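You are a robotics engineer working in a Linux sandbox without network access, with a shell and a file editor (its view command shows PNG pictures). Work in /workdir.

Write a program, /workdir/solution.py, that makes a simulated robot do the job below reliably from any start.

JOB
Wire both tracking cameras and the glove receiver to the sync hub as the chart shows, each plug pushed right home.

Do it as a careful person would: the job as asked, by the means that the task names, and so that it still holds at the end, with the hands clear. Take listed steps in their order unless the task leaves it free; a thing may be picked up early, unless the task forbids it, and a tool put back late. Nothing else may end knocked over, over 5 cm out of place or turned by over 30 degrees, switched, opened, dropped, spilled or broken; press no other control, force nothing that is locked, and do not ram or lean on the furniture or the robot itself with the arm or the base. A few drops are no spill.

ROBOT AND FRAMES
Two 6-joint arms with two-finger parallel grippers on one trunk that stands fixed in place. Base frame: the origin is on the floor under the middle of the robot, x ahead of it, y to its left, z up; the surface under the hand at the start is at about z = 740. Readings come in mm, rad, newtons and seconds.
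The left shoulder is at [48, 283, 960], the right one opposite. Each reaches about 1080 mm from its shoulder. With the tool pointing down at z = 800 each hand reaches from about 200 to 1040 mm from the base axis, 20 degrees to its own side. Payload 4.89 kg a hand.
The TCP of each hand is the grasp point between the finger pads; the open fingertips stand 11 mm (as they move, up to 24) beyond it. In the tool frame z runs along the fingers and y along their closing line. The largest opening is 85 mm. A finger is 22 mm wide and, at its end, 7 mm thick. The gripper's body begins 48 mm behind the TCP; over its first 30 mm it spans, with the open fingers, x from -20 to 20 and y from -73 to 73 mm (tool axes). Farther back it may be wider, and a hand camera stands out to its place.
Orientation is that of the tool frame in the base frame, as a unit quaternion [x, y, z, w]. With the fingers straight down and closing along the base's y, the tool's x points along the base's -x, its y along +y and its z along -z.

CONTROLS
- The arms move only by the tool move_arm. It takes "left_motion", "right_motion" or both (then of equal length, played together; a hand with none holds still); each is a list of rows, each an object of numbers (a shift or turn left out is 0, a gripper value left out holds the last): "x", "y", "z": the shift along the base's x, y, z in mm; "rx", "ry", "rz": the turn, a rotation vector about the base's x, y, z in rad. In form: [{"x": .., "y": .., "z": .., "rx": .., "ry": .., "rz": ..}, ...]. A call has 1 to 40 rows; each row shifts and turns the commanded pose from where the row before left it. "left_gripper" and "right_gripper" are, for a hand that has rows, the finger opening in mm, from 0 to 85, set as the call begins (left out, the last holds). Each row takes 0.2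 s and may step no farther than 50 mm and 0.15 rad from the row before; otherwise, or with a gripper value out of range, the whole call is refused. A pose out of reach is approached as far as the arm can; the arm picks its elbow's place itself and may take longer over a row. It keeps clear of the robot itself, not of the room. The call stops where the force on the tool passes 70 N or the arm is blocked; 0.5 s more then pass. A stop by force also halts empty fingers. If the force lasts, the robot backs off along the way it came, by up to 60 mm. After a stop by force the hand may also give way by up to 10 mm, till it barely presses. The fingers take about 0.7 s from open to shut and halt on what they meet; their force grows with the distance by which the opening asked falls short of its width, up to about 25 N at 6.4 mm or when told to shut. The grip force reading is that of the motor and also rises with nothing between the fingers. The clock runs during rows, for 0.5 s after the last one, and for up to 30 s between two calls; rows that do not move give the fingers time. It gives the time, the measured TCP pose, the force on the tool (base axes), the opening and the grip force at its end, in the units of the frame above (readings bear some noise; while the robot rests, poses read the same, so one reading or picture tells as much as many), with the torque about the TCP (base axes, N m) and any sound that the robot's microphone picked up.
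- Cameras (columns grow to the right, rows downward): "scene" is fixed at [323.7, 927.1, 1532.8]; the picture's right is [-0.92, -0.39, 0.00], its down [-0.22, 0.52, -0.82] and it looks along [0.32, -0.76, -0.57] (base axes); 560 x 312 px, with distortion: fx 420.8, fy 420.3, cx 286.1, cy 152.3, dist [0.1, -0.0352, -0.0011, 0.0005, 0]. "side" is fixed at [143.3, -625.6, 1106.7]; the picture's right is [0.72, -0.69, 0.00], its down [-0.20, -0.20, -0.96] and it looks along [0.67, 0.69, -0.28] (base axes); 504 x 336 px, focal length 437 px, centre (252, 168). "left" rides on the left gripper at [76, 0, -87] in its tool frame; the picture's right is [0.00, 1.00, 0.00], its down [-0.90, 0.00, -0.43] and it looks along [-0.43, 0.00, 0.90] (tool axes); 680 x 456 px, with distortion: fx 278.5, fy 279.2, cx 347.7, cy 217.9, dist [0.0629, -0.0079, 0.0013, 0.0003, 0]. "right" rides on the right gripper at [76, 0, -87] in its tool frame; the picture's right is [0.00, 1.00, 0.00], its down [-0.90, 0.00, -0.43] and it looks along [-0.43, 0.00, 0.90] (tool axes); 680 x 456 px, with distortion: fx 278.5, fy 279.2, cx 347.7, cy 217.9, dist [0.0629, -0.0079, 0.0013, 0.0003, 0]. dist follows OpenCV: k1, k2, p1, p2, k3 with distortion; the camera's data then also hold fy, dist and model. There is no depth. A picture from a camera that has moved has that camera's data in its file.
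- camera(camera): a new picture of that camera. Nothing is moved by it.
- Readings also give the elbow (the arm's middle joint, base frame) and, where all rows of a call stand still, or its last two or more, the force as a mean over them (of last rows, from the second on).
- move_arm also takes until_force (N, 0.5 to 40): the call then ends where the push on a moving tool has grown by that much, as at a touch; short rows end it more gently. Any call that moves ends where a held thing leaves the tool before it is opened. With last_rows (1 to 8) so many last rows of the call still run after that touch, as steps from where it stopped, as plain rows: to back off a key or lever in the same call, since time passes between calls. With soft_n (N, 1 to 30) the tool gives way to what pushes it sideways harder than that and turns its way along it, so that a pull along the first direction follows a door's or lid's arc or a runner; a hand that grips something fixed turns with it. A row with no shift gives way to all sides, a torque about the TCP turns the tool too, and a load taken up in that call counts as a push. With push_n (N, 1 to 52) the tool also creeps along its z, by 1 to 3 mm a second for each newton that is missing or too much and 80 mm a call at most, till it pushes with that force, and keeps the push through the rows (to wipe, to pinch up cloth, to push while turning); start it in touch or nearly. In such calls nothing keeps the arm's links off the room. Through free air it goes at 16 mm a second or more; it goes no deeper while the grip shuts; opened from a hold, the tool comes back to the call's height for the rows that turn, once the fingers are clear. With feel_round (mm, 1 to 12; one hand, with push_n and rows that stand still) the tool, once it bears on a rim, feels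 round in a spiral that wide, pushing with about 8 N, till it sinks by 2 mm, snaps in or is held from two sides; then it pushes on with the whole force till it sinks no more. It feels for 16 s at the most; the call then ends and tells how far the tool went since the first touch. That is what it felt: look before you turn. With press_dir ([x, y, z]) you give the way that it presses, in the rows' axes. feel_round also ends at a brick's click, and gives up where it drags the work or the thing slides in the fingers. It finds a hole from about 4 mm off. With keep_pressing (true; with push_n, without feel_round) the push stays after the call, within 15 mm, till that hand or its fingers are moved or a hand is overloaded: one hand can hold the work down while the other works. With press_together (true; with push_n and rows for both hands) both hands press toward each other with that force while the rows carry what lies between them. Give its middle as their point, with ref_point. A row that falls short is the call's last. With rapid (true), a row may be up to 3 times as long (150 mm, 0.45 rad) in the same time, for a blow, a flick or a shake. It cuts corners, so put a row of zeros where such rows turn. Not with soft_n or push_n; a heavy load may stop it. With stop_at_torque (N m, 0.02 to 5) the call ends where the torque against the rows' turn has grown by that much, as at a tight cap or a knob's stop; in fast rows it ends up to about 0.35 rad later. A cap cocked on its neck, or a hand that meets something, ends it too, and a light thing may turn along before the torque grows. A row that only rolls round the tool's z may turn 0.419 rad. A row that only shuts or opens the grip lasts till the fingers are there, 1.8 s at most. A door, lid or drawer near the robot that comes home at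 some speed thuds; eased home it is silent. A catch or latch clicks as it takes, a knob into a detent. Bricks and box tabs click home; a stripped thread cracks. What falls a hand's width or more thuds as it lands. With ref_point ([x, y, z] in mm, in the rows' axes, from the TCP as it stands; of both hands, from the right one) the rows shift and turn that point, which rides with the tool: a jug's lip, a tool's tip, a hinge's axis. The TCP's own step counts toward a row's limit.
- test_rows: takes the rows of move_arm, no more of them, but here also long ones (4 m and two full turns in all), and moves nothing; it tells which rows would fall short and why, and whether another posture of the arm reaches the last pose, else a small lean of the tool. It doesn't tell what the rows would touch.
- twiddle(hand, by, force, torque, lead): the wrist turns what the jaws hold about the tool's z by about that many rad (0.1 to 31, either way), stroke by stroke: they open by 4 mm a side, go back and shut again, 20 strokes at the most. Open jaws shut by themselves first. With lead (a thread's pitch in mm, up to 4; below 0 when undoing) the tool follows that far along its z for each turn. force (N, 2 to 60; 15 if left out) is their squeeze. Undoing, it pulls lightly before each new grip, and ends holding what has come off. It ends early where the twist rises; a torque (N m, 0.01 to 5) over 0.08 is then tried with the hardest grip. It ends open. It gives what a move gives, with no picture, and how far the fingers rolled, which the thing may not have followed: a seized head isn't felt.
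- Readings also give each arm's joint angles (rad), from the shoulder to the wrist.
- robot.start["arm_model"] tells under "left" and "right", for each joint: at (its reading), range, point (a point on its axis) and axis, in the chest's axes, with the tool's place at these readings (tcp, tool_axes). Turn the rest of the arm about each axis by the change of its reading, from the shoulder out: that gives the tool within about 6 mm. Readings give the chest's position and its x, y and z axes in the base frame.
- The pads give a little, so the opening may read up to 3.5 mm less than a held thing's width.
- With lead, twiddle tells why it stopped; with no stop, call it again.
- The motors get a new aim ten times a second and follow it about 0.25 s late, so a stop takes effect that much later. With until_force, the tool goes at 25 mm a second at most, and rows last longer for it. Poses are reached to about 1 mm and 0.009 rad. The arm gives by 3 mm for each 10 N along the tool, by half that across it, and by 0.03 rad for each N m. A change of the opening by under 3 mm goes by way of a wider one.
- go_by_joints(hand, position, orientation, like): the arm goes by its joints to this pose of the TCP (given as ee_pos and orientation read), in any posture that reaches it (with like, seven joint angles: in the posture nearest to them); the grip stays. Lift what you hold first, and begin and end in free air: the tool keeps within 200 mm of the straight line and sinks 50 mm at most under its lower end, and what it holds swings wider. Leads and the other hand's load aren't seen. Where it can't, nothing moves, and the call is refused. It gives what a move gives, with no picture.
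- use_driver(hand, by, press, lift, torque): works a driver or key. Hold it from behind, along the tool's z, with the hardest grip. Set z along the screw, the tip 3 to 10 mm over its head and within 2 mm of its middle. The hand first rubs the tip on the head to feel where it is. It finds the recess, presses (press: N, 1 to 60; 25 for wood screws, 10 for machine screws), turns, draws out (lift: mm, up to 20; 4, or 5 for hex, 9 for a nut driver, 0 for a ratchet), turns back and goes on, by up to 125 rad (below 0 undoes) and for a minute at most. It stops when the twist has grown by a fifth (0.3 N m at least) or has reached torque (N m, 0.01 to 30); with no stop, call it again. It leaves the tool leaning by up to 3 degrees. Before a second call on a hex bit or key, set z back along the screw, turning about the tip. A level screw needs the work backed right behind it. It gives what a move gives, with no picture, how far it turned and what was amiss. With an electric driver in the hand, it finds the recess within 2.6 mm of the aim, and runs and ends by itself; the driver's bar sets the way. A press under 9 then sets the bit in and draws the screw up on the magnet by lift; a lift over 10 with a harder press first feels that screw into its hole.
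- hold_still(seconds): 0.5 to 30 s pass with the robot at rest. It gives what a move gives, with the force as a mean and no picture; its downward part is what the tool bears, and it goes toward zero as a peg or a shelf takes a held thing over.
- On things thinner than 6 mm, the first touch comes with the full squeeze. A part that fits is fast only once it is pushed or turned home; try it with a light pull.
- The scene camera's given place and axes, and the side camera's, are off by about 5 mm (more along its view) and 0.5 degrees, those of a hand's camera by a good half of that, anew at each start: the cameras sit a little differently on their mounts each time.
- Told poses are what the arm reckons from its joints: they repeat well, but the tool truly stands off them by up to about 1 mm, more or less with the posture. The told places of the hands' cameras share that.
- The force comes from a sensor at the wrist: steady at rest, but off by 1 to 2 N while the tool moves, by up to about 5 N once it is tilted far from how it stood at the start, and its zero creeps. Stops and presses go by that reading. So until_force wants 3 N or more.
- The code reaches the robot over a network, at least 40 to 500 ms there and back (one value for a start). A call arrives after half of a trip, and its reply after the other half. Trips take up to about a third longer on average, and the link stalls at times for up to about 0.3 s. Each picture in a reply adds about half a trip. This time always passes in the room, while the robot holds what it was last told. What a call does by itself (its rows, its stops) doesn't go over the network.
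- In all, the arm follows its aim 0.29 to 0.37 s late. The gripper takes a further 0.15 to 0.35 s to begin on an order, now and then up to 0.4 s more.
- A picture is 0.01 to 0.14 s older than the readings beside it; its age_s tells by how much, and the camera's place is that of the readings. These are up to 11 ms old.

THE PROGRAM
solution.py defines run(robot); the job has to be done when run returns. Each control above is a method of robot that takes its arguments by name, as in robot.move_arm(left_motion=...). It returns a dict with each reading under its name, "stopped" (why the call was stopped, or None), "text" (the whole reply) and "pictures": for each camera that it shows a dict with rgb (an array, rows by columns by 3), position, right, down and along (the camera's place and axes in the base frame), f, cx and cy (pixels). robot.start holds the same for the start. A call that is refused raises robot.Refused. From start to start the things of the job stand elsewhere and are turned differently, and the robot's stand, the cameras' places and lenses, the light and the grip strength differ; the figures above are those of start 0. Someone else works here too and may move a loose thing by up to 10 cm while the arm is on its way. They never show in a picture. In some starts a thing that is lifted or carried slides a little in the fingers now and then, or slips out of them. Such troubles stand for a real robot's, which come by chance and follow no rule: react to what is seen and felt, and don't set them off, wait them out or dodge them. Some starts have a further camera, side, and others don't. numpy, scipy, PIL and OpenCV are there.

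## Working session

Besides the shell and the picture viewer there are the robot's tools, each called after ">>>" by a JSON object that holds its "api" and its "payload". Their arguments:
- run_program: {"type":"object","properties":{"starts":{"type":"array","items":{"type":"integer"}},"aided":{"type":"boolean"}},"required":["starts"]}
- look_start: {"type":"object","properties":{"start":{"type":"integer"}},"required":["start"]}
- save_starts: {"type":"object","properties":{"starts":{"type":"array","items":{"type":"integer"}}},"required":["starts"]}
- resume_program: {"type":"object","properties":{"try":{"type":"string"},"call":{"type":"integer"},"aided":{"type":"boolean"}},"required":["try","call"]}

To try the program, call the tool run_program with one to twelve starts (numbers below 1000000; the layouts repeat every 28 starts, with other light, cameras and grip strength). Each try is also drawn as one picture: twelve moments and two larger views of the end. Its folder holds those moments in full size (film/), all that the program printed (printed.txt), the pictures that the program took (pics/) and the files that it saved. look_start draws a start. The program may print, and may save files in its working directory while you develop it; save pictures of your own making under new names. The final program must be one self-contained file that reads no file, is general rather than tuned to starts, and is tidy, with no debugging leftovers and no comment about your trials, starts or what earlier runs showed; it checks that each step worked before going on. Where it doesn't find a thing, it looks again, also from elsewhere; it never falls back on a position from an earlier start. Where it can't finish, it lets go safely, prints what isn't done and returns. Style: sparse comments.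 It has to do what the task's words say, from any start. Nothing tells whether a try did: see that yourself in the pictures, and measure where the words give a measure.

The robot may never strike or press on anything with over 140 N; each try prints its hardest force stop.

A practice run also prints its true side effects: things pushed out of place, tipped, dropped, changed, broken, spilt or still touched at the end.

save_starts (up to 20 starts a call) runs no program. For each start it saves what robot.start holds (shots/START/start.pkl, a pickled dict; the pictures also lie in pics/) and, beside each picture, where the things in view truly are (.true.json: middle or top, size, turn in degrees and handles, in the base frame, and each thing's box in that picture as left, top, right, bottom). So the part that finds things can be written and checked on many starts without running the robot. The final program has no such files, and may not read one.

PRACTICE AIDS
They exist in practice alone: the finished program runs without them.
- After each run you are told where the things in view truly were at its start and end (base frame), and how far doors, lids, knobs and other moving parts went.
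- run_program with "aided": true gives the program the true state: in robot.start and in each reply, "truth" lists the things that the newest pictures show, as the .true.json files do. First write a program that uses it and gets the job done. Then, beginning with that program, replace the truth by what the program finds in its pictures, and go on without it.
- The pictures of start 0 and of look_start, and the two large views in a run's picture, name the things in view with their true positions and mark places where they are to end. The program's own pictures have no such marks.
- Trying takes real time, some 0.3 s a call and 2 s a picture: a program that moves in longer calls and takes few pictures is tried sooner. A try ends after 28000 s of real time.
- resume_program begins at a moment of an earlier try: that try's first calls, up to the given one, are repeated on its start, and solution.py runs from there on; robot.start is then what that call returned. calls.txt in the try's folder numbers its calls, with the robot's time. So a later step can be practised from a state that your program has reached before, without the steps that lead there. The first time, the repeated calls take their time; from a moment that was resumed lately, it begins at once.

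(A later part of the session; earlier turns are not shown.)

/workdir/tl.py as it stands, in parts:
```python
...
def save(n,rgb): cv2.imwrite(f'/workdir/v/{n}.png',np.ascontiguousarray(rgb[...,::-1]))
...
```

View /tmp/end0.png

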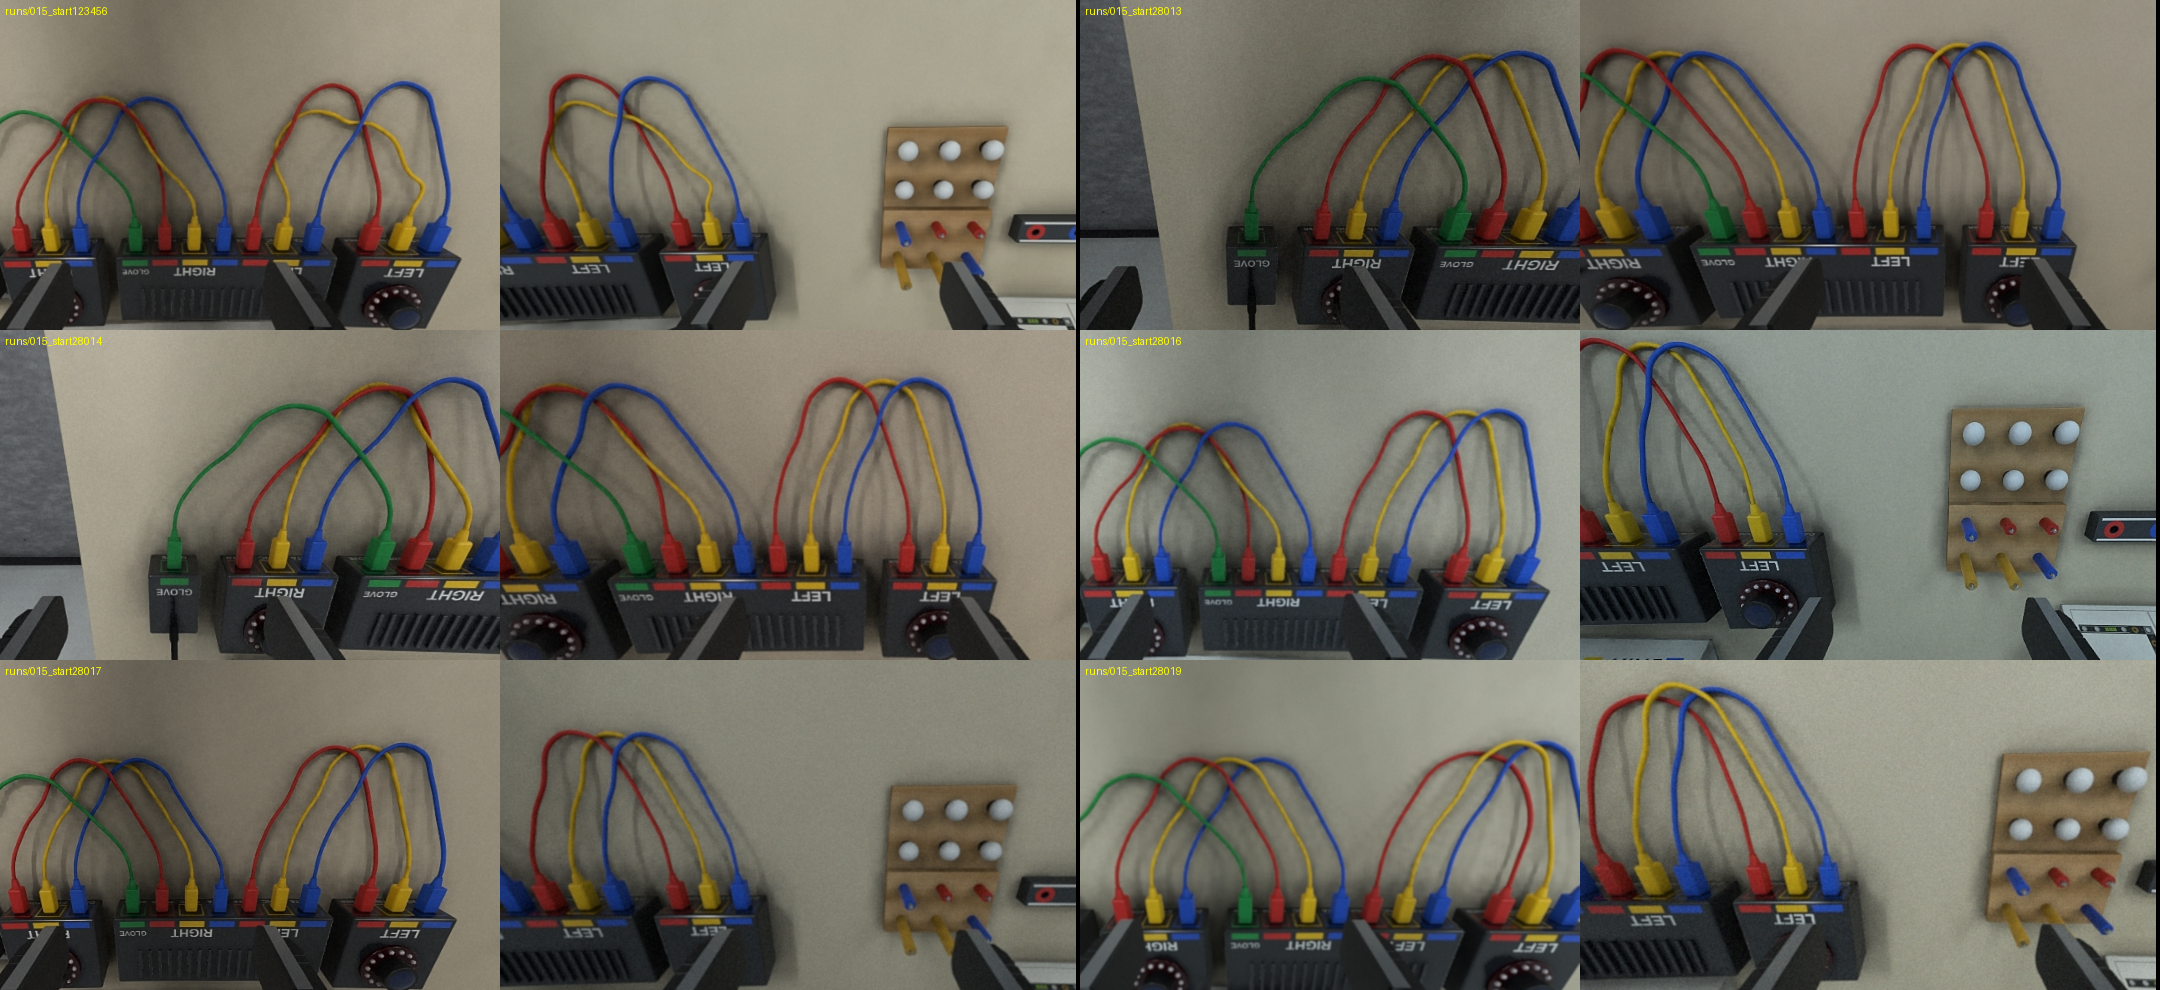

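View /tmp/end1.png

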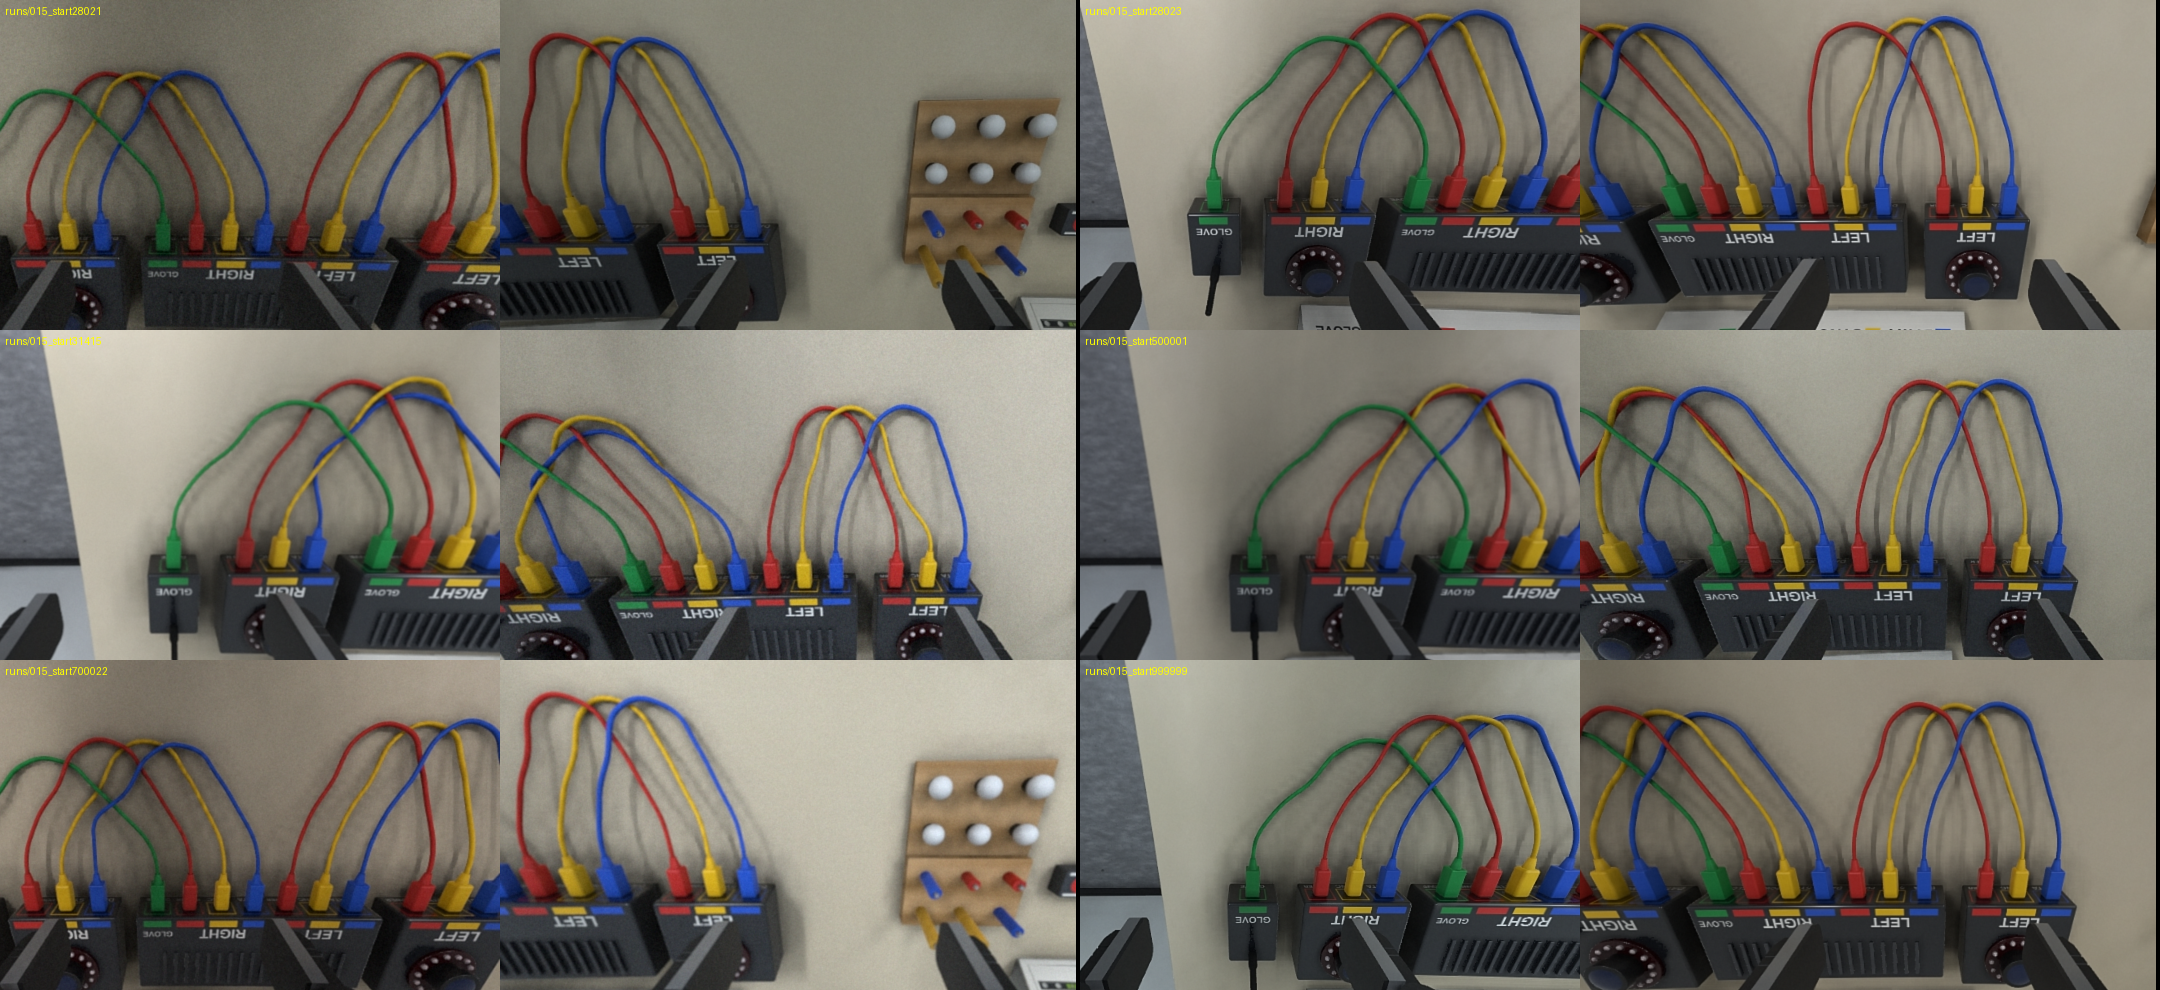

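```bash
cd /workdir; cat > /tmp/g.py <<'E'
import glob,sys
from PIL import Image, ImageDraw
ss=[123456,28016,28017,28019,28021,700022]
key=lambda f:int(f.split('/')[-1].split('_')[0])
W=Image.new('RGB',(3*660,2*450))
for i,s in enumerate(ss):
    d=f'runs/015_start{s}'
    r=Image.open(sorted(glob.glob(d+'/pics/*_right.png'),key=key)[-1]).convert('RGB').crop((70,160,290,310)).resize((660,450),Image.LANCZOS)
    ImageDraw.Draw(r).text((5,5),d,fill=(255,255,0))
    W.paste(r,((i%3)*660,(i//3)*450))
W.save('/tmp/end2.png')
E
python3 /tmp/g.py
```

```text
(no output)
```

View /tmp/end2.png

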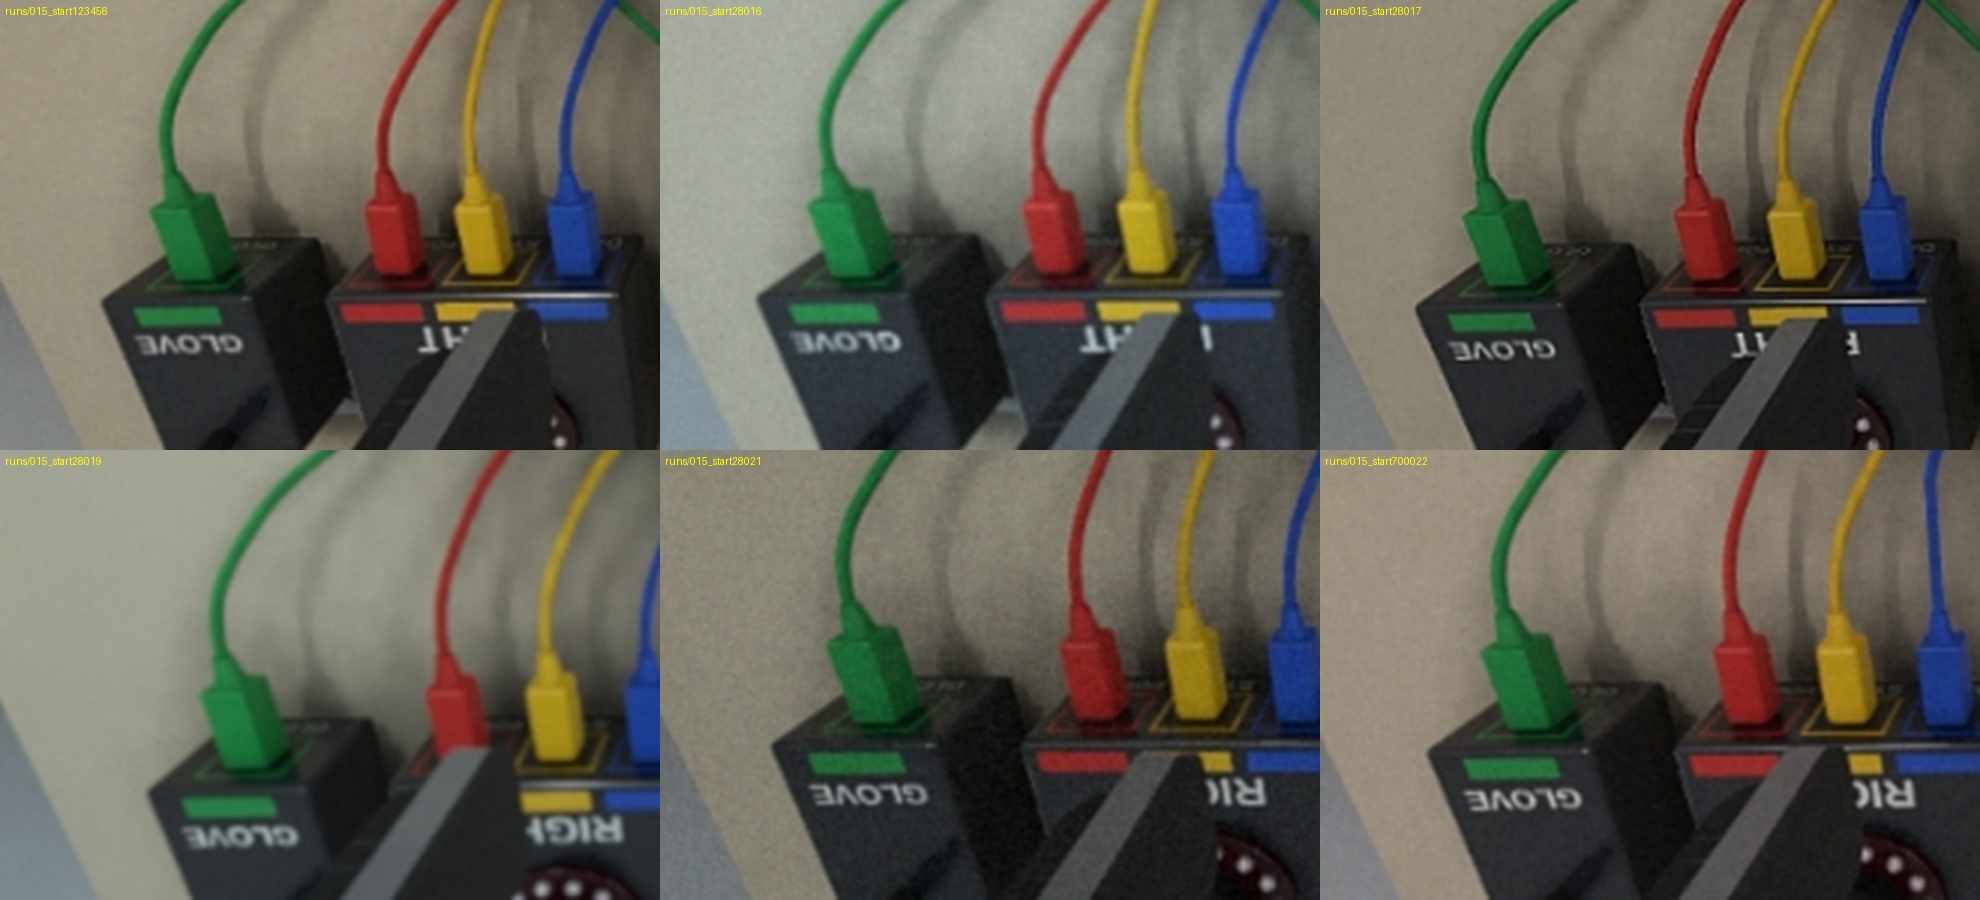

